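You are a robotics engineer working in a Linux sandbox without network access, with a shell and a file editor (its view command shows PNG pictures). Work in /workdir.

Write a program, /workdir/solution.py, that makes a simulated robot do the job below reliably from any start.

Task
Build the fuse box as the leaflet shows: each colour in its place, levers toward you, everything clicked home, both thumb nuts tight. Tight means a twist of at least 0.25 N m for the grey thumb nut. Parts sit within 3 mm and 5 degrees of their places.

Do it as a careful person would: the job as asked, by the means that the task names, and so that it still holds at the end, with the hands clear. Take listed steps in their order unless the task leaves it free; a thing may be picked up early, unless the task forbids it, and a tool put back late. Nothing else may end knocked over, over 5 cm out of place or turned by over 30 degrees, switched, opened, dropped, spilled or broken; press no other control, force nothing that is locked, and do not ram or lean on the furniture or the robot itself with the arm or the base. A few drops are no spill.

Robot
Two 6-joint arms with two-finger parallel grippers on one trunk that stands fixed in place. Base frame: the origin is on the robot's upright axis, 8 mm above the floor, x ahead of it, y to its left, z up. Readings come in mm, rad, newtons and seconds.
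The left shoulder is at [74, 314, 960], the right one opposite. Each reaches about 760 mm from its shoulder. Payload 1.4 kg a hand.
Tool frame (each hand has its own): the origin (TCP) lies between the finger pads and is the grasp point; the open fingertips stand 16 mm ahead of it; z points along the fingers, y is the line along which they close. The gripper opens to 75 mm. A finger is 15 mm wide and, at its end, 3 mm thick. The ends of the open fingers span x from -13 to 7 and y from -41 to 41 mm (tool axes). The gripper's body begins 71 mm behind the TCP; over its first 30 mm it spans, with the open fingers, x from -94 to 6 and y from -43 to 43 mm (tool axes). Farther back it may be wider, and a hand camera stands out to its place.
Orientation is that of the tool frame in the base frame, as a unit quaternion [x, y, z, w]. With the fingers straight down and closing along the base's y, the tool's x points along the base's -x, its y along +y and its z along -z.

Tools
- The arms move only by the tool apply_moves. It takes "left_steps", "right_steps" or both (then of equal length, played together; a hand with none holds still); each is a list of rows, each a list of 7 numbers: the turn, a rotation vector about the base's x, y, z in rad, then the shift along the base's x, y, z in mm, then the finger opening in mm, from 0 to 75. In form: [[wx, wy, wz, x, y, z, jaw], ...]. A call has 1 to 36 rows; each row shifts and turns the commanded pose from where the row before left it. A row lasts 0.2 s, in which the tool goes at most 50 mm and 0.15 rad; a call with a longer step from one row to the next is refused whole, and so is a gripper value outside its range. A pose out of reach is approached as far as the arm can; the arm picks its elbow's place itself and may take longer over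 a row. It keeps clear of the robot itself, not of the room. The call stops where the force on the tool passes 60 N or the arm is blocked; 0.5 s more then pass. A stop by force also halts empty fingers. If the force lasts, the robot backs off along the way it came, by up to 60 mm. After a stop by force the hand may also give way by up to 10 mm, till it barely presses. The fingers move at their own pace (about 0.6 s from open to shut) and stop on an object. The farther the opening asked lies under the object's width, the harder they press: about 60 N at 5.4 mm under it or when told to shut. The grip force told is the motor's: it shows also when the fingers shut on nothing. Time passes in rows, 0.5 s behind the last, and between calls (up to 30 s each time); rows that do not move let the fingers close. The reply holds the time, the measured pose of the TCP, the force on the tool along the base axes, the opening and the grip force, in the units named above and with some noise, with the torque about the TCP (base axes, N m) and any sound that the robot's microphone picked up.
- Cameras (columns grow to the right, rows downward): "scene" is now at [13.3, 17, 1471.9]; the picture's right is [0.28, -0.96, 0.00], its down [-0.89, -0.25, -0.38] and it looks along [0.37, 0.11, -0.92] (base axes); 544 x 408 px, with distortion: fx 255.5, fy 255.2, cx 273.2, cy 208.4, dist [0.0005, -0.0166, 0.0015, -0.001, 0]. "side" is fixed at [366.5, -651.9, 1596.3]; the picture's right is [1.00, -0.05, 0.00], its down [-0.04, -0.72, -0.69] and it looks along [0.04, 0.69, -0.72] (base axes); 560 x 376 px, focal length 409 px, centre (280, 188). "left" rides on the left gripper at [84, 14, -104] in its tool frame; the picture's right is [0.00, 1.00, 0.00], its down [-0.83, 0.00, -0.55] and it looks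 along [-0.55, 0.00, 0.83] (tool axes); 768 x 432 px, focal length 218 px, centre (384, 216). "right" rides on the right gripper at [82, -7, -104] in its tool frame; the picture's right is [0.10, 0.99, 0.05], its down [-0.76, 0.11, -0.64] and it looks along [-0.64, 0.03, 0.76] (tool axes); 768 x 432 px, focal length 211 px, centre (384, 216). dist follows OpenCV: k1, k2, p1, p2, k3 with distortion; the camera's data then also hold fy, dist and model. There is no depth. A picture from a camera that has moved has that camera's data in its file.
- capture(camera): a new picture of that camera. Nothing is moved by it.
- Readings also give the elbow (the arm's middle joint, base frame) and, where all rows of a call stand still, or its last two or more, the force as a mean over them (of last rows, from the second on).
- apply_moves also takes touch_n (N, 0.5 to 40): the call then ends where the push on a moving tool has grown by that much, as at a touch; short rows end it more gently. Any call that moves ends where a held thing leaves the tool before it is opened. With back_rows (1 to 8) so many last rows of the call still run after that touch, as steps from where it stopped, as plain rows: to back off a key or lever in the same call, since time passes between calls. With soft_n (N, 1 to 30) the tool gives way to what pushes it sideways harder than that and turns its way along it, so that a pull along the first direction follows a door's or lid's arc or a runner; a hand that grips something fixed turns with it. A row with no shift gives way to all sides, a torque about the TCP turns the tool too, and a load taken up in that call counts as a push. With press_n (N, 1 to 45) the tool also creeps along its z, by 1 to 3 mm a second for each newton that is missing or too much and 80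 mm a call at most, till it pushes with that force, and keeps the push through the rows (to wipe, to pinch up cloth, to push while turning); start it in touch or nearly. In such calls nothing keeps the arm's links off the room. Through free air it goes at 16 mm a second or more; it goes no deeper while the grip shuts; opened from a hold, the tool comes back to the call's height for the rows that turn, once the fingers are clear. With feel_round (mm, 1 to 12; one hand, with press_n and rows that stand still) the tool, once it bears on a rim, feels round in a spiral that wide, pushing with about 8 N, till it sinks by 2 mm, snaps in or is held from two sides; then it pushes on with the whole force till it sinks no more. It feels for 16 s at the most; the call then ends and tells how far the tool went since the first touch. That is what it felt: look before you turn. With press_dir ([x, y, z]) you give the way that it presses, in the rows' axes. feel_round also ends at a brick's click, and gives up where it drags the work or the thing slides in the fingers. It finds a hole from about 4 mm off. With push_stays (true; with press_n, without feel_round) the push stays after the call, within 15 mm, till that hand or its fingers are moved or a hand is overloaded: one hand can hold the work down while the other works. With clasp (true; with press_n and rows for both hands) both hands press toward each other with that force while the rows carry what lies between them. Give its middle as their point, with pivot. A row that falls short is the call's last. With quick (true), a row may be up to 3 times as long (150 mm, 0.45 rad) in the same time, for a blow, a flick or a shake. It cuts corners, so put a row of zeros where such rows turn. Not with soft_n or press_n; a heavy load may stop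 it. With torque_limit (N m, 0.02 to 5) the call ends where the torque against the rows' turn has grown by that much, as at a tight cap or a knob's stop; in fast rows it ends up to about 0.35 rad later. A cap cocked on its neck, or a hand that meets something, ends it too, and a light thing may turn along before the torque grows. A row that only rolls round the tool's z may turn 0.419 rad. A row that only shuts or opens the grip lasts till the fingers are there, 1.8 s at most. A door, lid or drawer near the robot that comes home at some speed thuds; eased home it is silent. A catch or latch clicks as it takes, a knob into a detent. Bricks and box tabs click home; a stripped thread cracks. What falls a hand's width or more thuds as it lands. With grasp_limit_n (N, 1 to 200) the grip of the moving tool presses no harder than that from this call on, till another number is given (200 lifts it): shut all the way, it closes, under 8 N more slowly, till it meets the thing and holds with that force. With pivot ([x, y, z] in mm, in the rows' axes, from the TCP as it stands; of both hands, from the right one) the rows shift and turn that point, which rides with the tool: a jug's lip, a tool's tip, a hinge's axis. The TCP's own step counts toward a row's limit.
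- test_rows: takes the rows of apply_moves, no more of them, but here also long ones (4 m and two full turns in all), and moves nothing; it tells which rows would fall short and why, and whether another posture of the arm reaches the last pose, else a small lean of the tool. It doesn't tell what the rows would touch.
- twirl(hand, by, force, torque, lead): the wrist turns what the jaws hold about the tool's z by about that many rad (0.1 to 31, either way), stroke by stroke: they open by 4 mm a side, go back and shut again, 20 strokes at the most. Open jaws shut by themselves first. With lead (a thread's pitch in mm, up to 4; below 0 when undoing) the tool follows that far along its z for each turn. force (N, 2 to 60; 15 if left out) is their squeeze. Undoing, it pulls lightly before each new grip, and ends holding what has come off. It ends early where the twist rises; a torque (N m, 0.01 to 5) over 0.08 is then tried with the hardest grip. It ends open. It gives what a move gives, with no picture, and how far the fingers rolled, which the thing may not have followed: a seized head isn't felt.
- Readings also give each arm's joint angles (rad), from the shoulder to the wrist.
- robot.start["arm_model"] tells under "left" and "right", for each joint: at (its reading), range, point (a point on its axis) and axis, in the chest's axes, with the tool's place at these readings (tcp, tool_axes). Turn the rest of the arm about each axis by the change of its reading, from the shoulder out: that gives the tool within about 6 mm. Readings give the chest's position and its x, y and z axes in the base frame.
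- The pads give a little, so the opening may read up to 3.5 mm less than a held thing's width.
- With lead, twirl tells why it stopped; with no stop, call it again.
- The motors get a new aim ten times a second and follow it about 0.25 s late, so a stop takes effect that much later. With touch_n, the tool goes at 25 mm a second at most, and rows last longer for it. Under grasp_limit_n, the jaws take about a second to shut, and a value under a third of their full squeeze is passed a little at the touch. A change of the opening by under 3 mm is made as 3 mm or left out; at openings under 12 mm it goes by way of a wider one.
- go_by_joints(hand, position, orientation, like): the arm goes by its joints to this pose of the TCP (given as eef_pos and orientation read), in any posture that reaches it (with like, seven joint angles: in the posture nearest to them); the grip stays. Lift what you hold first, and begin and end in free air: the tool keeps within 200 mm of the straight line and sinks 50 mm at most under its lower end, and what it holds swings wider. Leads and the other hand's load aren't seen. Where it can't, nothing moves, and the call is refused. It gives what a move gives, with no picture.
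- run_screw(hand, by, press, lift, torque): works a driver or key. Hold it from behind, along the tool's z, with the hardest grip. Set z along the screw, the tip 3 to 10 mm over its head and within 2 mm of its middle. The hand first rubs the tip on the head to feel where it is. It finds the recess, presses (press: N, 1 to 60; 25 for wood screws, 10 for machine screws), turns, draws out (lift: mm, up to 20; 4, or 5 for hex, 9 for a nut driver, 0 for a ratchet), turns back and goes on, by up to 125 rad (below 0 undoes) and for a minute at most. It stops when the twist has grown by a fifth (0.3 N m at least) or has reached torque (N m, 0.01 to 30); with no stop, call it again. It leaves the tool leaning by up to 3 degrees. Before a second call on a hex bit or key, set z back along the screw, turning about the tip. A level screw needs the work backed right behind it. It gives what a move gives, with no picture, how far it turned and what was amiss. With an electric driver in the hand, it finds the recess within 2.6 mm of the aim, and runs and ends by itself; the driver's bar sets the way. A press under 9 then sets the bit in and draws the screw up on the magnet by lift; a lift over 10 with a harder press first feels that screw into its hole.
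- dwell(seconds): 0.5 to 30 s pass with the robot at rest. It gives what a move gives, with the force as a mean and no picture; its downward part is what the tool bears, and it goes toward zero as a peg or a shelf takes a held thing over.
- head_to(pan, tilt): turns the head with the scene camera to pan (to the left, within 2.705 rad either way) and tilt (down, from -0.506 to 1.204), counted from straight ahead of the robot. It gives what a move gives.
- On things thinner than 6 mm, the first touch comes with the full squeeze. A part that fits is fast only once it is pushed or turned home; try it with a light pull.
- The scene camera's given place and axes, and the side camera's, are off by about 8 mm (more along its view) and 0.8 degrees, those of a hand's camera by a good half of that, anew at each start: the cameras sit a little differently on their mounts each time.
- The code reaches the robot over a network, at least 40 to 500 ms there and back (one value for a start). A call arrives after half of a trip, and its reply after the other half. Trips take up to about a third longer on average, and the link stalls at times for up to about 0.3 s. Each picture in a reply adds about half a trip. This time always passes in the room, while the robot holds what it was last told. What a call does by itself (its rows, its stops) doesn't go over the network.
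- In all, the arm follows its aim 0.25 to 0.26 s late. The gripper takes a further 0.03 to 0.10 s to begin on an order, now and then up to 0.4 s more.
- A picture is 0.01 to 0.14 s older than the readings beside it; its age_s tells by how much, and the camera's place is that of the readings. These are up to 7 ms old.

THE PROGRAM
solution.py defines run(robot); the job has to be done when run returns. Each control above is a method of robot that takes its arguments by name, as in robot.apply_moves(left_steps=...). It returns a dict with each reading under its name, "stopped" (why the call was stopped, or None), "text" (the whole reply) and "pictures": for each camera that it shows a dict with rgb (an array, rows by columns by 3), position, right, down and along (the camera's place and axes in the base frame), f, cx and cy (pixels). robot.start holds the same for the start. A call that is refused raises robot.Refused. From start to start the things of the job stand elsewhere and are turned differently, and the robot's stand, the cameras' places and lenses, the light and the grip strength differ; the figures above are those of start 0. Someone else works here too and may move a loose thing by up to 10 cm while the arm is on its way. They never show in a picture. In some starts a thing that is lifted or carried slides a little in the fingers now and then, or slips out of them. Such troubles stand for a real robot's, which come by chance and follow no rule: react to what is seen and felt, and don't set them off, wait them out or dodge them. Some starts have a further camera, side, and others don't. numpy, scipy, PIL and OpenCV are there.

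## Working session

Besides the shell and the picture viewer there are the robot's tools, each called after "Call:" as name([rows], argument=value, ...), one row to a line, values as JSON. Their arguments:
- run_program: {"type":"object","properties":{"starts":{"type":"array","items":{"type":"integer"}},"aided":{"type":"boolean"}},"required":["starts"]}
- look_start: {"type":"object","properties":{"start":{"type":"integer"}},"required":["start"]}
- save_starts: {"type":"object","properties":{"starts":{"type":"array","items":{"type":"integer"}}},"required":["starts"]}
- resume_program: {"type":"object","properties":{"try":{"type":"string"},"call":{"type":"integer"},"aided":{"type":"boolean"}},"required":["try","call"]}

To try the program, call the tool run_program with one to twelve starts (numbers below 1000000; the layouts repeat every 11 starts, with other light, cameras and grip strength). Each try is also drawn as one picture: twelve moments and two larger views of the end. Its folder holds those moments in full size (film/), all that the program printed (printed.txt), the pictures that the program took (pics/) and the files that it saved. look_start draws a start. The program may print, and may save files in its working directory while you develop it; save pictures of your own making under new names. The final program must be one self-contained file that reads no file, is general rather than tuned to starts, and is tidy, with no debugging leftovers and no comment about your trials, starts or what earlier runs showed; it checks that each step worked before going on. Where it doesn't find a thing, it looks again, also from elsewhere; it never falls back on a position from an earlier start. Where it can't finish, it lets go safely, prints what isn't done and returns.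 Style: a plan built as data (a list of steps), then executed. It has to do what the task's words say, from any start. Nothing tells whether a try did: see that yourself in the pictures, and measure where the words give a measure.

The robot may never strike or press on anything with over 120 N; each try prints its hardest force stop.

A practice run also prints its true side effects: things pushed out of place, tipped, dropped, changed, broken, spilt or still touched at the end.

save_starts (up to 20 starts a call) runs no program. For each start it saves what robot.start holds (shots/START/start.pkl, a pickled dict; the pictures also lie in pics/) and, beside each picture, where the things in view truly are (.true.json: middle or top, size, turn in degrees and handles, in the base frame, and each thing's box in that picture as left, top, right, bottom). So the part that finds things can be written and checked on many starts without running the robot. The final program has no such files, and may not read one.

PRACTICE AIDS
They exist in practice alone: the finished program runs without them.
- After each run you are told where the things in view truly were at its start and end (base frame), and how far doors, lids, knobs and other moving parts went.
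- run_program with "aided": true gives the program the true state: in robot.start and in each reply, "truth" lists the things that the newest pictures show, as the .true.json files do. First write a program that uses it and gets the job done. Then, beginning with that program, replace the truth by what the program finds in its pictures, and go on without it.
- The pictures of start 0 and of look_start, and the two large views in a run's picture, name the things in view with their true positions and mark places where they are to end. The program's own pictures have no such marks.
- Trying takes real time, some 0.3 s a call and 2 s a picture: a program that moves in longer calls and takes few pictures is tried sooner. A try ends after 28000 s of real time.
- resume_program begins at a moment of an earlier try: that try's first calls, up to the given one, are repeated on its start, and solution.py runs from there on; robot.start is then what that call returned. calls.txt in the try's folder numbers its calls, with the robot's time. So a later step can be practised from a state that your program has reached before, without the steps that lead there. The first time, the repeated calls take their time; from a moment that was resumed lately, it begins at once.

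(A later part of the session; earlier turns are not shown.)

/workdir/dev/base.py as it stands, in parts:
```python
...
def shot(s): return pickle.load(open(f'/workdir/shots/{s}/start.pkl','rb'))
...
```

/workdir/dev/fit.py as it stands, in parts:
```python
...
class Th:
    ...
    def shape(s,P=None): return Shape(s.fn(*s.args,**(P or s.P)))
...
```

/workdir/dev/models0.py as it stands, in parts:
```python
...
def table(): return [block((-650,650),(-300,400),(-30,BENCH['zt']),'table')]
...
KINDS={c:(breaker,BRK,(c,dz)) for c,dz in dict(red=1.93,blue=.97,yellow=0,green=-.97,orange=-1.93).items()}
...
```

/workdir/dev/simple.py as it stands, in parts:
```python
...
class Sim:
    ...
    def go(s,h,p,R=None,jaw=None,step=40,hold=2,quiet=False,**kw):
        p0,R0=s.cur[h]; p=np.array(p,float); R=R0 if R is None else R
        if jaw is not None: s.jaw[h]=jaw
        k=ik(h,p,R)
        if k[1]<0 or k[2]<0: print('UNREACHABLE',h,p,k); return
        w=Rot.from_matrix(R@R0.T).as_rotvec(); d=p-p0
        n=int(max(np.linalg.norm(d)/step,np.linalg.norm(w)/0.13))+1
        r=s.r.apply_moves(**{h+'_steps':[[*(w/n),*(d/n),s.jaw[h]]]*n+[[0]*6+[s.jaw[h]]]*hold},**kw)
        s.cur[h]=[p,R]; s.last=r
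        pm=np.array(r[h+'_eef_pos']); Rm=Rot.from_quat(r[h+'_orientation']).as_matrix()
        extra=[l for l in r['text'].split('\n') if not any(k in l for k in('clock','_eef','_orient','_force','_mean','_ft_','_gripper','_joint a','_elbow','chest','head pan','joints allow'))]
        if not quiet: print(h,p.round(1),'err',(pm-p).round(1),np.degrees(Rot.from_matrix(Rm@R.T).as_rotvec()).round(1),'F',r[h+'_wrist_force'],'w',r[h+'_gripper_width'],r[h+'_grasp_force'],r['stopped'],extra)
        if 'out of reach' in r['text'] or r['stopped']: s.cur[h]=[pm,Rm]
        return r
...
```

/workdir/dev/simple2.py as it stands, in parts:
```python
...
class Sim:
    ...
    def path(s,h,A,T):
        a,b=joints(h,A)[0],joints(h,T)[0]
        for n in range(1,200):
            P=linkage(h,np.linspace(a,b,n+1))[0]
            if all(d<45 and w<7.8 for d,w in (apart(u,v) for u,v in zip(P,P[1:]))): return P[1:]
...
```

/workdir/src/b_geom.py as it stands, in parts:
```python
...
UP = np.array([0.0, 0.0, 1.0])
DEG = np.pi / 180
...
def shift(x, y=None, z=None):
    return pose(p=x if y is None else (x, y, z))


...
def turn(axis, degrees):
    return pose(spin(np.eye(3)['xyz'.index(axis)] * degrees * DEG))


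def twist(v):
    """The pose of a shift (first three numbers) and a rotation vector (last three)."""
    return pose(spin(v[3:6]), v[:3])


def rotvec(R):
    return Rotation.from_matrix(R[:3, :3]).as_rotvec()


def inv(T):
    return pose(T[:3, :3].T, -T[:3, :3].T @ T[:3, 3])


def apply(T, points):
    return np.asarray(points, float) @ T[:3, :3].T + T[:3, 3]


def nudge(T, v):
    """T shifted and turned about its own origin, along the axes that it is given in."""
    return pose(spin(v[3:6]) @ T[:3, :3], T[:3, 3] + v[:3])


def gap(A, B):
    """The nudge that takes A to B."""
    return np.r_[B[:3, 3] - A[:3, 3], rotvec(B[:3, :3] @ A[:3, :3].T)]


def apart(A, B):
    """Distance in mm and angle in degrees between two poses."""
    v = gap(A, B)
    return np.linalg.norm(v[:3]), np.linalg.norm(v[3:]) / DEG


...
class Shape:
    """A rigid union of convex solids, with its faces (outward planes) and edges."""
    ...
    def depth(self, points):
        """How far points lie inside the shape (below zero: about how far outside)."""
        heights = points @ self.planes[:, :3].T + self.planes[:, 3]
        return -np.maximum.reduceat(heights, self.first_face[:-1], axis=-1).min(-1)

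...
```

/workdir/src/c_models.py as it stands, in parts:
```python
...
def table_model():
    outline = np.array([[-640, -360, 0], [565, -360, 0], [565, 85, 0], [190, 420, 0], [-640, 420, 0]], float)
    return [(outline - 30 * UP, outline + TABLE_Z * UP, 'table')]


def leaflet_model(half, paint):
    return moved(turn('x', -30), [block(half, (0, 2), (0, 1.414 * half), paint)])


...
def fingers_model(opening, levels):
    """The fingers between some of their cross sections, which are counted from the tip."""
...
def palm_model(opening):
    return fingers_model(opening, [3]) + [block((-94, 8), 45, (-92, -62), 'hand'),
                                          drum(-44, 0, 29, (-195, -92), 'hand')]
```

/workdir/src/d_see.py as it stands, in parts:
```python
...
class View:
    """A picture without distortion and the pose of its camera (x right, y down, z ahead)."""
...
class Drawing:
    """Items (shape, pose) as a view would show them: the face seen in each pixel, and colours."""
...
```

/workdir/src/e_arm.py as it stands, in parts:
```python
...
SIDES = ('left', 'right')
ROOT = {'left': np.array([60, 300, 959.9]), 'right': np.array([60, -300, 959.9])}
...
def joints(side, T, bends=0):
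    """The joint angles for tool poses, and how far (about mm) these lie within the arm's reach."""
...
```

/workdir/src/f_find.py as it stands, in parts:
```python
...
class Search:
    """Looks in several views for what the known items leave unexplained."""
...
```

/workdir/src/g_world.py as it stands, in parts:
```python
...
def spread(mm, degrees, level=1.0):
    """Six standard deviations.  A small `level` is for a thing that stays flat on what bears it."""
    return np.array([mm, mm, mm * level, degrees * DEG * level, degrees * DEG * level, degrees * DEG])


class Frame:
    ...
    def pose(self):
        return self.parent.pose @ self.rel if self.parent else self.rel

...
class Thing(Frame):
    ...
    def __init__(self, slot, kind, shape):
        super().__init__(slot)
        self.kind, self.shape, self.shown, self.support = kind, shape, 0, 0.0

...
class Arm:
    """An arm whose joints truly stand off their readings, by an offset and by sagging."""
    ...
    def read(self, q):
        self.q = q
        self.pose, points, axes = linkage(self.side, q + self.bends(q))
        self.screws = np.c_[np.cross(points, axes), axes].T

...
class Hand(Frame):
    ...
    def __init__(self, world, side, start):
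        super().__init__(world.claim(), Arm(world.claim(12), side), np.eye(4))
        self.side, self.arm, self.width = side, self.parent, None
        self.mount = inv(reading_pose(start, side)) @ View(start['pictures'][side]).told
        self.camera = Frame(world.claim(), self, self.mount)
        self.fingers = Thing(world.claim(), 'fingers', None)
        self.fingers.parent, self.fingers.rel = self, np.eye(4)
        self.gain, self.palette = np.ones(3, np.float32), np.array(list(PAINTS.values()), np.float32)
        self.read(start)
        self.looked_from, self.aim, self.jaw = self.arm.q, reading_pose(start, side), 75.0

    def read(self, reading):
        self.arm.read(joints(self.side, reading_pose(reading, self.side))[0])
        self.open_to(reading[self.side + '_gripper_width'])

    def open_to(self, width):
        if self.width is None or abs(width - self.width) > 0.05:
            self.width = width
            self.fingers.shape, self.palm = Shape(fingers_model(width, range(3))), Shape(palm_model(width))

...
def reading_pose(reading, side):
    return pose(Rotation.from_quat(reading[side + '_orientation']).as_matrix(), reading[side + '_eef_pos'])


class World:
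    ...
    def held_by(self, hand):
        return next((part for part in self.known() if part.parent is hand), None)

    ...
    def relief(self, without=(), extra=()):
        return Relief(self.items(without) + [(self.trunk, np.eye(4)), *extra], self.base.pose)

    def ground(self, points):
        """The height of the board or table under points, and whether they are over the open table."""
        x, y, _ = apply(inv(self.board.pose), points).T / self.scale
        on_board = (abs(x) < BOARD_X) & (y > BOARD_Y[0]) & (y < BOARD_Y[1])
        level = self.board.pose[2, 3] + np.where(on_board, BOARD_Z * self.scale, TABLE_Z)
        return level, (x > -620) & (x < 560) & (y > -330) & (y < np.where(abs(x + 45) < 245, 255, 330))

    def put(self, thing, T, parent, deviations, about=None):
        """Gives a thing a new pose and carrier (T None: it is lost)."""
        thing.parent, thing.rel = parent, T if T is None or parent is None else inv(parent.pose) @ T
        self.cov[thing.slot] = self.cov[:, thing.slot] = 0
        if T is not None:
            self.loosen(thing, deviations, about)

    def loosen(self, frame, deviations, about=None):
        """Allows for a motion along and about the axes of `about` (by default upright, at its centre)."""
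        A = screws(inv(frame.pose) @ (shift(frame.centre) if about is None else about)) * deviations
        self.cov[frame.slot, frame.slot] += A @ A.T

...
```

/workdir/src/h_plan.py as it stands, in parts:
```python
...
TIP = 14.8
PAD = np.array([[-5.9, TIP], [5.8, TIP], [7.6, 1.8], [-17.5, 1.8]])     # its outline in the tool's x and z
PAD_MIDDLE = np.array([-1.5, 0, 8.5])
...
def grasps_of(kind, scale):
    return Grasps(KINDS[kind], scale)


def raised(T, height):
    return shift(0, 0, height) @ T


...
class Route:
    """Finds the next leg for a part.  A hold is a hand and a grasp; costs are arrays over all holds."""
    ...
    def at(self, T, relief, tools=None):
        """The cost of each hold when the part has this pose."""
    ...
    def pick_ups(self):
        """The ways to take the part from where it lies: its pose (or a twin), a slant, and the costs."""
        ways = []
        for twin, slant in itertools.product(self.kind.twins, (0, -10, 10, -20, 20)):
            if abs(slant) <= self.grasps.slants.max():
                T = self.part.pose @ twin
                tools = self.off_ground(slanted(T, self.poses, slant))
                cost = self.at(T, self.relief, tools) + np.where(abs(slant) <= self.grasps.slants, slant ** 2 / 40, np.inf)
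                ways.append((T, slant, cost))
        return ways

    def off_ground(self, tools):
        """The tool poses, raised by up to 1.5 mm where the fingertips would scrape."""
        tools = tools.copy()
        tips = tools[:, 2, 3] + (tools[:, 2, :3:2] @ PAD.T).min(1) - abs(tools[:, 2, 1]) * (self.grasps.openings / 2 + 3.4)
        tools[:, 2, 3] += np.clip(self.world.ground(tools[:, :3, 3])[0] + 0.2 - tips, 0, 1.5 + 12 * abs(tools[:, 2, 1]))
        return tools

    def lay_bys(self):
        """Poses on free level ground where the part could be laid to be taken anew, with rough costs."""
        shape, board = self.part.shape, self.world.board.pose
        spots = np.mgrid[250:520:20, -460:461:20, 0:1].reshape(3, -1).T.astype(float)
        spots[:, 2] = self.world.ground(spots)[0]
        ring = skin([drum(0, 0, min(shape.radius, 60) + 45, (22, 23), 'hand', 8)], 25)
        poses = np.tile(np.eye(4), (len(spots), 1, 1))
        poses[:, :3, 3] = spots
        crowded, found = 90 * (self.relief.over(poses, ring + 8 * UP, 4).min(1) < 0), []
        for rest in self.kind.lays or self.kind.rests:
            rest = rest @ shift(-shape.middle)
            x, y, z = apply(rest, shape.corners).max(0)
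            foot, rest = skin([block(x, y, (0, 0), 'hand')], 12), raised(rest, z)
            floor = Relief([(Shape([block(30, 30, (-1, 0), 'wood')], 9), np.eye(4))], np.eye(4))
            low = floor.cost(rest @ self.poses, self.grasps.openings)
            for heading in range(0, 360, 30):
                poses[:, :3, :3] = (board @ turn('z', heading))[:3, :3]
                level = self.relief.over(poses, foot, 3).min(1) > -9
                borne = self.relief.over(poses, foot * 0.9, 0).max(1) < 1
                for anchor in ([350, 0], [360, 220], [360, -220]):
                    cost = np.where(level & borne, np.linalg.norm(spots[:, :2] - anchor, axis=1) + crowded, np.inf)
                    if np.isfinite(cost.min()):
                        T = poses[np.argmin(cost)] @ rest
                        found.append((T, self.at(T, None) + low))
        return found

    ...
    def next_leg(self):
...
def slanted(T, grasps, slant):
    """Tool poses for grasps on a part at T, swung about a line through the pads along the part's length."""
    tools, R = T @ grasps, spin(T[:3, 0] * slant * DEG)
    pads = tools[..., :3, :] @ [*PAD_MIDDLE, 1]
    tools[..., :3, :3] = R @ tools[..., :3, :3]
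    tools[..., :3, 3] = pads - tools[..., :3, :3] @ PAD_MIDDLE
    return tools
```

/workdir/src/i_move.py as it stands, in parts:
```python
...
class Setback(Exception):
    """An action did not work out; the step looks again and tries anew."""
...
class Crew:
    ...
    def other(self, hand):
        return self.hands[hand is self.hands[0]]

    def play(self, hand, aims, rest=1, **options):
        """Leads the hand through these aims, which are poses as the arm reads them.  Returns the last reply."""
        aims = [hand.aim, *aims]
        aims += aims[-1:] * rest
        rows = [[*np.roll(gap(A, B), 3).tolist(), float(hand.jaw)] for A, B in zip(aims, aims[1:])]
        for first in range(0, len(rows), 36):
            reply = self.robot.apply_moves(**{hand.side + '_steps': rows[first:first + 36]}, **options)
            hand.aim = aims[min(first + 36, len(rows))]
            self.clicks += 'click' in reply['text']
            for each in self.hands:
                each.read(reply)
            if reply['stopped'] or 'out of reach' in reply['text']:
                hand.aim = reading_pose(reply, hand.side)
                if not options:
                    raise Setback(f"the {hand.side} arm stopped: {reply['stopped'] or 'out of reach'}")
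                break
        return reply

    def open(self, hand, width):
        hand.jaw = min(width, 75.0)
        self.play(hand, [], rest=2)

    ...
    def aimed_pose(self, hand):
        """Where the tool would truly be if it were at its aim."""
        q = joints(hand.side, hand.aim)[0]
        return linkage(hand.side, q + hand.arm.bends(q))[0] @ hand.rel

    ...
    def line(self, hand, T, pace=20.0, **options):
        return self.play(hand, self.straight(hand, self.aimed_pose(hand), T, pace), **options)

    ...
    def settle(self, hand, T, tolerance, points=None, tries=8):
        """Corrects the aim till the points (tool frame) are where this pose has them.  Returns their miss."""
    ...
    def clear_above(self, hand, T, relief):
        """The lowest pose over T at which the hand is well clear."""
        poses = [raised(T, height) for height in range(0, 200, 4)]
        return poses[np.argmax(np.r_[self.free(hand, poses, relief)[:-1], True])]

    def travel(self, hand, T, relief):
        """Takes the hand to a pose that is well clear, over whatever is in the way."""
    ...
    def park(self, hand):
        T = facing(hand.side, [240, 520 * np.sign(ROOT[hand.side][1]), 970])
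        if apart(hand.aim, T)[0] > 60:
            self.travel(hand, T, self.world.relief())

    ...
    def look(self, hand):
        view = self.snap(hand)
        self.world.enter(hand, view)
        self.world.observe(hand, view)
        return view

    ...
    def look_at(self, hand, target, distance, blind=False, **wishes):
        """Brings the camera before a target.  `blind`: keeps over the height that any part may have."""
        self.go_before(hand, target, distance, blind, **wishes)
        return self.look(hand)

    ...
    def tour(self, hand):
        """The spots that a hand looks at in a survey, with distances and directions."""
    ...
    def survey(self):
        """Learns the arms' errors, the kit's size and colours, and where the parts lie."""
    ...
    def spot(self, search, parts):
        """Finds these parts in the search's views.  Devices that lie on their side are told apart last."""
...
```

```bash
cd /workdir && export OMP_NUM_THREADS=1 && cat > src/j_work.py <<'E'


# --------------------------------------------------------------------------------------------
# Handling parts
# --------------------------------------------------------------------------------------------

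class Fitter(Crew):
    def __init__(self, robot):
        super().__init__(robot)
        self.fitted = {}

    def seat(self, step):
        return self.world.base.pose @ shift(np.array(step.place) * self.world.scale)

    def nearest_hand(self, point):
        free = [hand for hand in self.hands if not self.world.held_by(hand)]
        return min(free, key=lambda hand: np.linalg.norm(point - ROOT[hand.side]))

    def lose(self, part):
        part.last_place = part.centre
        self.world.put(part, None, None, None)

    def seek(self, parts):
        """Looks for lost parts: where they were last, then all over the table."""
        world, views = self.world, []
        rounds = [[(self.nearest_hand(p), np.r_[p[:2], world.ground(p)[0]], distance, UP) for distance in (240, 280, 280, 320)]
                  for p in (part.last_place for part in parts) if p is not None]
        rounds += [[(hand, *spot) for spot in self.tour(hand)] for hand in self.hands]
        for spots in rounds:
            for hand, target, distance, toward in spots:
                self.park(self.other(hand))
                views.append(self.look_at(hand, target, distance, 95, toward=toward, unlike=views))
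            self.spot(Search(views, world), parts)
            if all(part.rel is not None for part in parts):
                return

    def take(self, hand, part, G, width):
        """Shuts the fingers on a part and makes it the hand's.  The pads centre it and square it up."""
        world = self.world
        self.open(hand, 0)
        if not width - 4.5 < hand.width < width + 5 or hand.width < 0.8:
            missed = f'the fingers shut to {hand.width:.1f} mm, not {width:.1f} mm'
            self.open(hand, width + 9)
            raise Setback(missed)
        off = gap(shift(PAD_MIDDLE), inv(hand.pose) @ part.pose @ G @ shift(PAD_MIDDLE)) * [1, 0, 1, 0, 1, 0]
        pads = hand.pose @ shift(PAD_MIDDLE)
        world.put(part, pads @ twist(off) @ shift(-PAD_MIDDLE) @ inv(G), hand, IN_HAND, pads)

    def pick(self, part, leg):
        world, hand, grasps = self.world, leg.hand, grasps_of(part.kind, self.world.scale)
        G, width = grasps.poses[leg.grasp], grasps.widths[leg.grasp]
        self.park(self.other(hand))
        world.put(part, leg.pose, part.parent, spread(1.5, 60 / part.shape.radius, 0.4))
        relief, hand.jaw = world.relief(), grasps.openings[leg.grasp]

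        def tool():
            return off_ground(world, slanted(part.pose, G[None], leg.slant), hand.jaw)[0]

        hand.open_to(hand.jaw)
        height = self.clear_above(hand, raised(tool(), 16), relief)[2, 3] - tool()[2, 3]
        self.travel(hand, raised(tool(), height), relief)
        self.look(hand)
        if not part.seen:
            self.lose(part)
            raise Setback(f'the {part.kind} is not where it was')
        self.settle(hand, raised(tool(), height - 6), 1.0)
        self.look(hand)
        self.settle(hand, raised(tool(), height - 6), 1.0)
        self.step(hand, (6 - height) * UP, 8)
        self.look(hand)
        if self.settle(hand, tool(), 0.8, tries=3) > 2.5:
            raise Setback(f'the fingers do not get round the {part.kind}')
        self.take(hand, part, G, width)
        self.step(hand, 3 * UP, 3)
        self.line(hand, self.clear_above(hand, self.aimed_pose(hand), world.relief()), 12)
        self.check_hold(hand, part)

    def check_hold(self, hand, part):
        """Sees how the part sits in the fingers."""
        world = self.world
        if hand.width < 0.8:
            self.lose(part)
            raise Setback(f'the {part.kind} has slipped out')
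        world.loosen(part, IN_HAND * 0.5, hand.pose @ shift(PAD_MIDDLE))
        self.look(hand)

    def let_go(self, hand, part, parent):
        self.open(hand, max(hand.width + 9, 15))
        self.world.put(part, part.pose, parent, spread(1.0, 50 / part.shape.radius))
        self.line(hand, self.clear_above(hand, raised(self.aimed_pose(hand), 15), self.world.relief()), 10)
        self.look(hand)

    def lay(self, part, leg):
        world, hand, relief = self.world, part.parent, self.world.relief()
        self.park(self.other(hand))
        self.travel(hand, self.clear_above(hand, leg.pose @ inv(part.rel), relief), relief)
        self.check_hold(hand, part)
        self.settle(hand, raised(leg.pose @ inv(part.rel), 4), 1.5, apply(part.rel, part.shape.corners))
        self.step(hand, (leg.pose[2, 3] - part.pose[2, 3] - 0.5) * UP, 2)
        self.let_go(hand, part, world.board)

    def hand_over(self, part, leg):
        world, giver, taker, grasps = self.world, part.parent, leg.hand, grasps_of(part.kind, self.world.scale)
        G, relief = grasps.poses[leg.grasp], world.relief()
        self.travel(giver, leg.pose @ inv(part.rel), relief)
        self.check_hold(giver, part)
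        taker.jaw = grasps.openings[leg.grasp] + 4
        self.travel(taker, part.pose @ G @ shift(0, 0, -60), relief)
        for back, tolerance in ((35, 3), (18, 1.2), (0, 0.8)):
            self.look(taker)
            self.settle(taker, part.pose @ G @ shift(0, 0, -back), tolerance)
        self.look(giver)
        self.look(taker)
        self.settle(taker, part.pose @ G, 0.8)
        self.take(taker, part, G, grasps.widths[leg.grasp])
        self.open(giver, giver.width + 12)
        self.line(giver, self.aimed_pose(giver) @ shift(0, 0, -50), 12)
        self.look(giver)
        self.park(giver)

    def fit(self, part, leg, step):
        world, hand, relief = self.world, part.parent, self.world.relief()
        twin = inv(self.seat(step)) @ leg.pose

        def tool(height, aside=0.0):
            return self.seat(step) @ shift(aside, 0, height) @ twin @ inv(part.rel)

        def align(height, aside, tolerance):
            return self.settle(hand, tool(height, aside), tolerance, apply(part.rel, part.shape.corners))

        self.park(self.other(hand))
        high = self.clear_above(hand, tool(step.entry, step.aside), relief)
        self.travel(hand, high, relief)
        world.loosen(world.base, spread(0.5, 0.2, 0.1))
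        self.check_hold(hand, part)
        align(high[2, 3] - tool(0)[2, 3], step.aside, 1.5)
        self.step(hand, (tool(step.entry)[2, 3] - hand.pose[2, 3]) * UP, 10)
        for tolerance in (1.0, 0.5):
            self.look(hand)
            align(step.entry, 0, tolerance)
        self.look(hand)
        self.step(hand, (tool(0)[2, 3] - hand.pose[2, 3]) * UP, 3)
        self.look(hand)
        self.press(hand, step)
        self.let_go(hand, part, world.base)

    def press(self, hand, step):
        for force in (5, 15, 30, 45):
            clicks = self.clicks
            self.play(hand, [], rest=8, press_n=force, press_dir=[0, 0, -1])
            self.look(hand)
            if self.clicks > clicks:
                break

    def bring(self, step):
        """Takes a part of the step's kind from where it lies to its place."""
        world, shunned = self.world, []
        for _ in range(8):
            loose = [part for part in world.parts if part.kind == step.kind and part not in self.fitted]
            try:
                if all(part.rel is None for part in loose):
                    self.seek(loose)
                held = [part for part in loose if isinstance(part.parent, Hand)]
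                goals = [self.seat(step) @ twin for twin in KINDS[step.kind].twins]
                legs = {part: Route(world, part, goals, shunned).next_leg() for part in held or loose if part.rel is not None}
                part = min((part for part in legs if legs[part]), key=lambda part: legs[part].cost, default=None)
                if part is None:
                    return False
                leg = legs[part]
                if leg.action == 'pick':
                    shunned.append((leg.hand, leg.grasp))
                    self.pick(part, leg)
                    shunned.pop()
                elif leg.action == 'lay':
                    self.lay(part, leg)
                elif leg.action == 'pass':
                    self.hand_over(part, leg)
                else:
                    self.fit(part, leg, step)
                    self.fitted[part] = step
                    return True
            except Setback as trouble:
                print(f'{step.kind}: {trouble}')
        return False


IN_HAND = np.array([0.8, 0.15, 0.8, 0.7 * DEG, 1.5 * DEG, 0.7 * DEG])
E
cat > src/k_job.py <<'E'


# --------------------------------------------------------------------------------------------
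# The job
# --------------------------------------------------------------------------------------------

@dataclass(frozen=True)
class Step:
    kind: str
    place: tuple            # in the box
    entry: float            # the height over its place at which the part is lined up
    aside: float = 0.0      # how far to the right it stays until then, to pass its neighbour


PLAN = [
    Step('grommet', (-43.5, 80, 6.1), 18),
    Step('grommet', (43.5, 80, 6.1), 18),
    Step('earth bar', (0, EARTH_Y, 17), 11),
    Step('switch', (-4.5 * PITCH, 0, 6.2), 8, 4),
    *[Step(colour, ((slot - 3) * PITCH, 0, 6.2), 22 if colour == 'orange' else 8, 4) for slot, colour in enumerate(ROW)],
    Step('blue busbar', (0, 39.1, 48.8), 10),
    Step('brown busbar', (0, -39.1, 48.8), 10),
    Step('cover', (0, 0, 22.3), 19),
    Step('strip', (0, -46.6, 65.2), 5),
    Step('nut', (-STUD_X, STUD_Y, 65.2), 15),
    Step('nut', (STUD_X, STUD_Y, 65.2), 15),
]


def run(robot):
    fitter = Fitter(robot)
    fitter.survey()
    for step in PLAN:
        fitter.bring(step)
E
python3 - <<'E'
s=open('/workdir/src/h_plan.py').read()
a=s.index("    def off_ground(self"); b=s.index("    def lay_bys")
s=s[:a]+s[b:]
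s=s.replace("self.off_ground(slanted(T, self.poses, slant))","off_ground(self.world, slanted(T, self.poses, slant), self.grasps.openings)")
s+='''

def off_ground(world, tools, openings):
    """The tool poses, raised a little where the fingertips would scrape."""
    tools, cant = tools.copy(), abs(tools[:, 2, 1])
    tips = tools[:, 2, 3] + (tools[:, 2, :3:2] @ PAD.T).min(1) - cant * (openings / 2 + 3.4)
    tools[:, 2, 3] += np.clip(world.ground(tools[:, :3] @ [0, 0, TIP, 1])[0] + 0.2 - tips, 0, 1.5 + 12 * cant)
    return tools
'''
open('/workdir/src/h_plan.py','w').write(s)
s=open('/workdir/src/i_move.py').read()
s=s.replace("if reply['stopped'] or 'out of reach' in reply['text']:","if reply['stopped'] or 'out of reach' in reply['text'] or 'press_n' in options:")
open('/workdir/src/i_move.py','w').write(s)
s=open('/workdir/src/g_world.py').read()
s=s.replace("self.kind, self.shape, self.shown, self.support = kind, shape, 0, 0.0","self.kind, self.shape, self.shown, self.support, self.last_place = kind, shape, 0, 0.0, None")
s=s.replace("(self.trunk, np.eye(4)), *extra], self.base.pose)","(self.trunk, np.eye(4)), *extra], self.board.pose @ turn('z', rotvec(self.base.rel)[2] / DEG))")
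open('/workdir/src/g_world.py','w').write(s)
E
cat > dev/mock.py <<'E'
class Mock:
    class Refused(Exception): pass
    def __init__(s,st,layout):
        s.start=dict(shot(st)); s.rng=np.random.default_rng(st); s.calls=0; s.pics=0; s.clock=0
        s.aim={h:reading_pose(s.start,h) for h in SIDES}; s.at=dict(s.aim); s.w={h:75. for h in SIDES}; s.held={h:None for h in SIDES}
        s.mount={h:inv(s.aim[h])@View(s.start['pictures'][h]).told for h in SIDES}
        s.scale,s.B=layout['scale'],layout['board']; s.sh={k:Shape(KINDS[k].solids,s.scale) for k in KINDS}
        s.things=[[k,T.copy()] for k,T in layout['parts']]
        s.fixed=[(s.sh['board'],s.B),(s.sh['base'],s.B),(Shape(table_model()),s.B),(Shape(leaflet_model(208,'white')),s.B@layout.get('leaflet',shift(-45,240,TABLE_Z)))]
    def true(s,h):
        a=Arm(None,h); a.read(joints(h,s.at[h])[0]); return a.pose
    def reply(s,text=''):
        r=dict(stopped=None,text=text,clock=s.clock,pictures={})
        for h in SIDES:
            r.update({h+'_eef_pos':s.at[h][:3,3].round(1),h+'_orientation':Rotation.from_matrix(s.at[h][:3,:3]).as_quat().round(3),h+'_gripper_width':s.w[h],h+'_wrist_force':np.zeros(3),h+'_mean force':np.zeros(3),h+'_ft_torque':np.zeros(3),h+'_grasp_force':0})
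        return r
    def head_to(s,**k): return s.reply()
    def apply_moves(s,left_steps=None,right_steps=None,**kw):
        s.calls+=1; text=''
        for h,rows in zip(SIDES,(left_steps,right_steps)):
            if not rows: continue
            assert len(rows)<=36; s.clock+=.2*len(rows)+.7; moved=False
            for r in rows:
                r=np.array(r); assert np.linalg.norm(r[:3])<=.15 and np.linalg.norm(r[3:6])<=50 and 0<=r[6]<=75,r
                s.aim[h]=nudge(s.aim[h],np.roll(r[:6],3)); moved|=abs(r[:6]).max()>1e-6
                if joints(h,s.aim[h])[1]<-1: text='out of reach'
            if moved: s.at[h]=nudge(s.aim[h],s.rng.normal(size=6)*spread(.4,.12))
            jaw=rows[-1][6]; T=s.true(h)
            if s.held[h]:
                s.held[h][0][1]=T@s.held[h][1]
                if jaw>s.w[h]: s.held[h]=None; s.w[h]=jaw
            else:
                if jaw<s.w[h]:
                    g=np.mgrid[-6:7:1.5,-s.w[h]/2:s.w[h]/2:.2,2:15:.7].reshape(3,-1).T
                    for t in s.things:
                        if np.linalg.norm(t[1][:3,3]-T[:3,3])>160: continue
                        m=s.sh[t[0]].depth(apply(inv(t[1])@T,g))>0
                        if m.any():
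                            rel=inv(T)@t[1]; k=abs(rel[1,:3]).argmax(); c=g[m].mean(0)
                            if t[0]!='nut': rel=shift(c)@pose(Rotation.align_vectors([[0,1,0]],[rel[:3,k]*np.sign(rel[1,k])])[0].as_matrix())@shift(-c)@rel
                            y=g[s.sh[t[0]].depth(apply(inv(rel),g))>0,1]; rel=shift(0,-(y.max()+y.min())/2,0)@rel
                            s.held[h]=(t,rel); t[1]=T@rel; jaw=np.ptp(y); break
                s.w[h]=jaw
            if kw.get('press_n',0)>=15: text='sound: a click'
        return s.reply(text)
    def capture(s,camera):
        s.pics+=1; p=dict(s.start['pictures'][camera]); p['dist']=None; v=View(p)
        if camera in SIDES:
            P=s.at[camera]@s.mount[camera]; p.update(position=P[:3,3],right=P[:3,0],down=P[:3,1],along=P[:3,2]); v.pose=s.true(camera)@s.mount[camera]
        items=s.fixed+[(s.sh[k],T) for k,T in s.things]+[(Shape(fingers_model(s.w[h],range(3))+palm_model(s.w[h])),s.true(h)) for h in SIDES]
        p['rgb']=np.clip(Drawing(v,items).rgb,0,255).astype(np.uint8)
        return dict(stopped=None,text='',pictures={camera:p})
E
cat > dev/trace.py <<'E'

import time as _time
def _kit(W,T): return inv(W.base.pose)@T
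def _fmt(T): return f"{T[:3,3].round(1).tolist()} {np.degrees(rotvec(T)).round(1).tolist()}"
def _trace():
    def wrap(name):
        f=getattr(Fitter,name)
        def g(self,part,leg,*a):
            W=self.world; s=f"[{getattr(self.robot,'n',0)}] {part.kind} {name} c{leg.cost:.1f}"
            if leg.hand:
                G=grasps_of(part.kind,W.scale).poses[leg.grasp]; s+=f" {leg.hand.side} at{(G@[*PAD_MIDDLE,1])[:3].round().astype(int).tolist()} y{'xyz'[abs(G[:3,1]).argmax()]} z{G[:3,2].round(1).tolist()} sl{leg.slant:.0f} lean{np.degrees(np.arccos(-(leg.pose@G)[2,2])):.0f}"
            if name=='lay': s+=f" {leg.pose[:2,3].round().tolist()}"
            print(s,flush=True); r=f(self,part,leg,*a)
            if name=='fit' and part.rel is not None:
                D=min((inv(self.seat(a[0]))@part.pose@t for t in KINDS[part.kind].twins),key=lambda D:apart(D,np.eye(4))[1]); print('   off',_fmt(D),f'sup {part.support:.2f} base',_fmt(W.base.rel),flush=True)
            return r
        setattr(Fitter,name,g)
    for n in ('pick','lay','hand_over','fit'): wrap(n)
_trace()
E
cat > dev/runmock.py <<'E'
exec(open('/workdir/dev/lib.py').read()); exec(open('/workdir/dev/mock.py').read()); exec(open('/workdir/dev/trace.py').read())
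for st in map(int,sys.argv[1:]):
    if os.path.exists(f'/workdir/dev/lay{st}.pkl'): L=pickle.load(open(f'/workdir/dev/lay{st}.pkl','rb'))
    else:
        C=pickle.load(open(f'/workdir/dev/c9_{st}.pkl','rb')); L=dict(scale=C['scale'],board=C['board'],parts=[(k,C['board']@T) for k,T in pickle.load(open(f'/workdir/dev/f9_{st}.pkl','rb'))])
    M=Mock(st,L); t=time.time(); run(M); print('start',st,'calls',M.calls,'pics',M.pics,'clock',M.clock,'time',time.time()-t)
E
timeout 560 python3 dev/runmock.py 4 2>&1 | tail -80
```

```text
[0] earth bar pick c2.4 right at[0, 0, 9] yy z[0.3, 0.0, -1.0] sl0 lean15
[0] earth bar fit c1.1
   off [0.0, -0.2, -0.3] [0.5, 0.1, 0.1] sup 0.84 base [0.0, -0.0, 0.0] [0.0, 0.0, 0.0]
[0] switch pick c18.3 left at[15, -38, 21] yz z[-0.9, 0.5, 0.0] sl0 lean30
[0] switch lay c12.3 [289.0, 8.0]
[0] switch pick c5.8 right at[9, 0, 52] yy z[-0.9, 0.0, -0.5] sl0 lean30
[0] switch fit c4.4
   off [-0.0, -0.4, 0.3] [-0.1, 0.1, 0.0] sup 0.81 base [-0.0, 0.1, 0.0] [0.0, -0.0, 0.0]
[0] red pick c10.5 left at[0, 0, 52] yy z[0.3, 0.0, -1.0] sl0 lean15
[0] red lay c9.4 [310.0, 0.0]
[0] red pick c3.3 right at[7, 0, 52] yy z[-0.5, 0.0, -0.9] sl0 lean30
[0] red fit c1.5
   off [-0.2, 0.7, 0.4] [-0.2, -0.0, 0.1] sup 0.82 base [0.0, -0.0, 0.0] [0.0, 0.0, -0.0]
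[0] blue pick c10.5 left at[0, 0, 52] yy z[0.0, 0.0, -1.0] sl0 lean1
[0] blue lay c9.3 [310.0, 0.0]
[0] blue pick c3.2 right at[5, 0, 52] yy z[-0.7, 0.0, -0.7] sl0 lean45
[0] blue fit c1.5
   off [0.0, -0.4, -0.3] [-0.0, 0.0, -0.3] sup 0.85 base [-0.0, 0.0, 0.0] [0.0, -0.0, 0.0]
[0] yellow pick c9.9 left at[0, 0, 52] yy z[0.0, 0.0, -1.0] sl0 lean3
[0] yellow lay c8.8 [310.0, 0.0]
[0] yellow pick c2.6 right at[6, 0, 52] yy z[-0.3, 0.0, -1.0] sl0 lean15
[0] yellow fit c1.1
   off [0.5, 0.3, -0.7] [-0.0, -0.1, 0.2] sup 0.82 base [0.0, -0.0, 0.0] [0.0, 0.0, 0.0]
[0] blue pick c9.6 left at[0, 0, 52] yy z[-0.3, 0.0, -1.0] sl0 lean15
[0] blue lay c8.5 [310.0, 0.0]
[0] blue pick c2.4 right at[6, 0, 52] yy z[-0.3, 0.0, -1.0] sl0 lean15
[0] blue fit c0.9
   off [0.0, 1.1, 0.1] [0.1, -0.2, -0.3] sup 0.84 base [0.0, -0.0, 0.0] [0.0, -0.0, -0.0]
[0] red pick c9.6 left at[0, 0, 52] yy z[0.0, 0.0, -1.0] sl0 lean1
[0] red lay c8.4 [310.0, 0.0]
[0] red pick c2.2 right at[6, 0, 52] yy z[-0.3, 0.0, -1.0] sl0 lean15
[0] red fit c0.8
   off [-0.1, -0.3, -0.3] [0.1, -0.2, -0.1] sup 0.83 base [-0.0, -0.0, 0.0] [0.0, 0.0, -0.0]
[0] yellow pick c9.7 left at[0, 0, 52] yy z[0.3, 0.0, -1.0] sl0 lean15
[0] yellow lay c8.3 [310.0, 0.0]
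[0] yellow pick c2.2 right at[6, 0, 52] yy z[-0.3, 0.0, -1.0] sl0 lean15
[0] yellow fit c0.7
   off [0.3, -0.1, -0.6] [-0.0, -0.0, -0.0] sup 0.84 base [-0.0, -0.0, 0.0] [0.0, 0.0, -0.0]
[0] blue pick c10.0 left at[0, 0, 51] yx z[0.0, -0.3, -1.0] sl0 lean14
[0] blue lay c8.3 [310.0, 0.0]
[0] blue pick c2.1 right at[6, 0, 52] yy z[-0.3, 0.0, -1.0] sl0 lean15
[0] blue fit c0.6
   off [0.3, -0.6, 0.4] [-0.1, -0.1, 0.0] sup 0.83 base [-0.0, 0.0, 0.0] [0.0, 0.0, -0.0]
[0] green pick c9.4 left at[0, 0, 52] yy z[0.0, 0.0, -1.0] sl0 lean1
[0] green lay c8.2 [310.0, 0.0]
[0] green pick c2.1 right at[6, 0, 52] yy z[-0.3, 0.0, -1.0] sl0 lean15
[0] green fit c0.6
   off [0.4, -0.4, 0.2] [0.2, 0.1, 0.2] sup 0.84 base [-0.0, -0.0, 0.0] [0.0, 0.0, 0.0]
[0] orange pick c10.8 left at[0, 0, 57] yy z[-0.9, 0.0, -0.5] sl0 lean30
[0] orange lay c9.1 [310.0, 0.0]
[0] orange pick c2.3 right at[6, 0, 52] yy z[-0.3, 0.0, -1.0] sl0 lean15
[0] orange fit c0.6
   off [-0.4, -0.3, -1.2] [-0.0, -0.1, -0.1] sup 0.83 base [-0.0, -0.0, 0.0] [0.0, 0.0, -0.0]
[0] brown busbar pick c13.1 left at[-69, 0, 10] yy z[0.5, 0.0, -0.9] sl10 lean30
[0] brown busbar fit c6.3
   off [-0.4, -0.1, 0.5] [0.1, 0.0, -0.1] sup 0.85 base [-0.0, -0.0, 0.0] [0.0, 0.0, 0.0]
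[0] cover pick c23.7 right at[113, -13, 54] yx z[0.0, -0.9, -0.5] sl0 lean60
[0] cover lay c16.2 [490.0, 280.0]
[0] cover pick c7.0 left at[113, -30, 53] yx z[0.0, 0.7, -0.7] sl0 lean45
[0] cover fit c1.7
   off [-0.4, -0.1, -0.6] [0.1, -0.2, -0.1] sup 0.80 base [0.0, -0.0, 0.0] [0.0, -0.0, -0.0]
[0] strip pick c2.6 right at[0, 0, 10] yy z[-0.3, 0.0, -1.0] sl0 lean15
[0] strip fit c0.8
   off [0.2, 0.0, 0.3] [0.0, -0.1, 0.3] sup 0.82 base [0.0, -0.0, 0.0] [0.0, -0.0, 0.0]
[0] nut pick c2.6 left at[0, 0, 11] yy z[0.5, 0.0, -0.9] sl0 lean29
[0] nut fit c0.6
   off [-0.5, 0.2, 0.1] [0.1, 0.1, -0.1] sup 0.77 base [0.0, 0.0, 0.0] [0.0, 0.0, -0.0]
[0] nut pick c12.8 left at[0, 0, 18] yy z[-0.7, 0.0, -0.7] sl0 lean44
[0] nut fit c4.0
   off [0.3, -0.3, -0.2] [-0.2, -0.2, 0.1] sup 0.71 base [0.0, -0.0, 0.0] [0.0, -0.0, 0.0]
start 4 calls 470 pics 277 clock 968.6000000000026 time 91.86535787582397
```

```bash
cd /workdir && ls -la . src dev && wc -l src/*.py dev/*.py
```

```text
.:
total 72
drwxr-xr-x  9 agent agent  4096 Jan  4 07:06 .
drwxr-xr-x 22 root  root   4096 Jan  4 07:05 ..
drwxr-xr-x  2 agent agent  4096 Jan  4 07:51 dev
drwxr-xr-x  2 agent agent  4096 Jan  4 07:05 pics
drwxr-xr-x 24 agent agent  4096 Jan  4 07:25 runs
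drwxr-xr-x 29 agent agent  4096 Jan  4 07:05 shots
-rw-r--r--  1 agent agent 34662 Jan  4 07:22 solution.py
drwxr-xr-x  2 agent agent  4096 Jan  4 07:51 src
drwxr-xr-x  3 agent agent  4096 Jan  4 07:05 start0
drwxr-xr-x  2 agent agent  4096 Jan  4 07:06 v

dev:
total 21196
drwxr-xr-x 2 agent agent    4096 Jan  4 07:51 .
drwxr-xr-x 9 agent agent    4096 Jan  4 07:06 ..
-rw-r--r-- 1 agent agent    4786 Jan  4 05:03 ba.py
-rw-r--r-- 1 agent agent    3219 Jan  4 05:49 base.py
-rw-r--r-- 1 agent agent    1905 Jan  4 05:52 bundle.py
-rw-r--r-- 1 agent agent    3079 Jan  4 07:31 c9_0.pkl
-rw-r--r-- 1 agent agent    3079 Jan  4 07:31 c9_1.pkl
-rw-r--r-- 1 agent agent    5639 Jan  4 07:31 c9_10.pkl
-rw-r--r-- 1 agent agent    3079 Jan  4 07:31 c9_2.pkl
-rw-r--r-- 1 agent agent    3079 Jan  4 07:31 c9_3.pkl
-rw-r--r-- 1 agent agent    5639 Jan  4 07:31 c9_4.pkl
-rw-r--r-- 1 agent agent    5639 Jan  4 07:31 c9_5.pkl
-rw-r--r-- 1 agent agent    3079 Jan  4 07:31 c9_6.pkl
-rw-r--r-- 1 agent agent    5639 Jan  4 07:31 c9_7.pkl
-rw-r--r-- 1 agent agent    3079 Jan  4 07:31 c9_8.pkl
-rw-r--r-- 1 agent agent    5639 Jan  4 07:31 c9_9.pkl
-rw-r--r-- 1 agent agent     286 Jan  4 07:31 cache9.py
-rw-r--r-- 1 agent agent 1419055 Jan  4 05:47 cal.pkl
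-rw-r--r-- 1 agent agent    4658 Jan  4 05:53 cal2.pkl
-rw-r--r-- 1 agent agent    1336 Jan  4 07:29 cal9.py
-rw-r--r-- 1 agent agent 2255091 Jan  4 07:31 col1.pkl
-rw-r--r-- 1 agent agent 4527212 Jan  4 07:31 col10.pkl
-rw-r--r-- 1 agent agent 1996700 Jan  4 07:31 col3.pkl
-rw-r--r-- 1 agent agent 4724180 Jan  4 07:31 col4.pkl
-rw-r--r-- 1 agent agent 2028764 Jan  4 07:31 col6.pkl
-rw-r--r-- 1 agent agent 4405724 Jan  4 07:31 col7.pkl
-rw-r--r-- 1 agent agent    1587 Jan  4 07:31 col9.py
-rw-r--r-- 1 agent agent    1165 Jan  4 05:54 data8.py
-rw-r--r-- 1 agent agent    2885 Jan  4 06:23 det8.py
-rw-r--r-- 1 agent agent    2633 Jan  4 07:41 det9.py
-rw-r--r-- 1 agent agent    2653 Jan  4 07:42 f9_0.pkl
-rw-r--r-- 1 agent agent    2653 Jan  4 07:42 f9_1.pkl
-rw-r--r-- 1 agent agent    3159 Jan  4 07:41 f9_10.pkl
-rw-r--r-- 1 agent agent    2653 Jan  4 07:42 f9_2.pkl
-rw-r--r-- 1 agent agent    2636 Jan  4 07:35 f9_3.pkl
-rw-r--r-- 1 agent agent    3333 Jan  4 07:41 f9_4.pkl
-rw-r--r-- 1 agent agent    3333 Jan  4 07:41 f9_5.pkl
-rw-r--r-- 1 agent agent    2653 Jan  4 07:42 f9_6.pkl
-rw-r--r-- 1 agent agent    3333 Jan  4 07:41 f9_7.pkl
-rw-r--r-- 1 agent agent    2653 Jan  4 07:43 f9_8.pkl
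-rw-r--r-- 1 agent agent    3333 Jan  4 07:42 f9_9.pkl
-rw-r--r-- 1 agent agent    1298 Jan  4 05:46 find0.py
-rw-r--r-- 1 agent agent    3355 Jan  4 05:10 fit.py
-rw-r--r-- 1 agent agent    3818 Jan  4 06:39 fit8.py
-rw-r--r-- 1 agent agent    3318 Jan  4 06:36 found1.pkl
-rw-r--r-- 1 agent agent    3318 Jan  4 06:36 found10.pkl
-rw-r--r-- 1 agent agent    3318 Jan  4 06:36 found3.pkl
-rw-r--r-- 1 agent agent    3318 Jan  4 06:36 found4.pkl
-rw-r--r-- 1 agent agent    3318 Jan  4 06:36 found6.pkl
-rw-r--r-- 1 agent agent    3318 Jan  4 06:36 found7.pkl
-rw-r--r-- 1 agent agent    2020 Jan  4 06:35 init8.py
-rw-r--r-- 1 agent agent    1014 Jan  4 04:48 kin.py
-rw-r--r-- 1 agent agent    2010 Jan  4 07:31 lib.py
-rw-r--r-- 1 agent agent    2009 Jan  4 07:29 lib_old.py
-rw-r--r-- 1 agent agent    3523 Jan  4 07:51 mock.py
-rw-r--r-- 1 agent agent    6751 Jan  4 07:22 models0.py
-rw-r--r-- 1 agent agent    2422 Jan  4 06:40 params.pkl
-rw-r--r-- 1 agent agent    1162 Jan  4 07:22 rec.py
-rw-r--r-- 1 agent agent     596 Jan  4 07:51 runmock.py
-rw-r--r-- 1 agent agent    1699 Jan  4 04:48 simple.py
-rw-r--r-- 1 agent agent    2318 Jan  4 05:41 simple2.py
-rw-r--r-- 1 agent agent   11673 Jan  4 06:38 st1.pkl
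-rw-r--r-- 1 agent agent   11873 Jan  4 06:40 st10.pkl
-rw-r--r-- 1 agent agent   11867 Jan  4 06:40 st3.pkl
-rw-r--r-- 1 agent agent   11833 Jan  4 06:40 st4.pkl
-rw-r--r-- 1 agent agent   11867 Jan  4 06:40 st6.pkl
-rw-r--r-- 1 agent agent   11867 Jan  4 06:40 st7.pkl
-rw-r--r-- 1 agent agent    1153 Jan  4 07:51 trace.py

src:
total 128
drwxr-xr-x 2 agent agent  4096 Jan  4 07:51 .
drwxr-xr-x 9 agent agent  4096 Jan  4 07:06 ..
-rw-r--r-- 1 agent agent   793 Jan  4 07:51 a_head.py
-rw-r--r-- 1 agent agent  5992 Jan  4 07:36 b_geom.py
-rw-r--r-- 1 agent agent  3046 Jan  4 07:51 c2_kinds.py
-rw-r--r-- 1 agent agent  6305 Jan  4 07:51 c_models.py
-rw-r--r-- 1 agent agent 12113 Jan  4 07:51 d_see.py
-rw-r--r-- 1 agent agent  3304 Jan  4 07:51 e_arm.py
-rw-r--r-- 1 agent agent 12455 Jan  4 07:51 f_find.py
-rw-r--r-- 1 agent agent 12208 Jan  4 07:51 g_world.py
-rw-r--r-- 1 agent agent 17537 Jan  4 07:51 h_plan.py
-rw-r--r-- 1 agent agent 13804 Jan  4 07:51 i_move.py
-rw-r--r-- 1 agent agent  8604 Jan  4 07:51 j_work.py
-rw-r--r-- 1 agent agent  1165 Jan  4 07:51 k_job.py
    19 src/a_head.py
   159 src/b_geom.py
    65 src/c2_kinds.py
   130 src/c_models.py
   222 src/d_see.py
    65 src/e_arm.py
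   213 src/f_find.py
   262 src/g_world.py
   331 src/h_plan.py
   264 src/i_move.py
   187 src/j_work.py
    34 src/k_job.py
    45 dev/ba.py
    51 dev/base.py
    31 dev/bundle.py
     4 dev/cache9.py
    21 dev/cal9.py
    28 dev/col9.py
    22 dev/data8.py
    47 dev/det8.py
    37 dev/det9.py
    25 dev/find0.py
    51 dev/fit.py
    64 dev/fit8.py
    30 dev/init8.py
    19 dev/kin.py
    34 dev/lib.py
    34 dev/lib_old.py
    52 dev/mock.py
    65 dev/models0.py
    22 dev/rec.py
     6 dev/runmock.py
    25 dev/simple.py
    37 dev/simple2.py
    19 dev/trace.py
  2720 total
```

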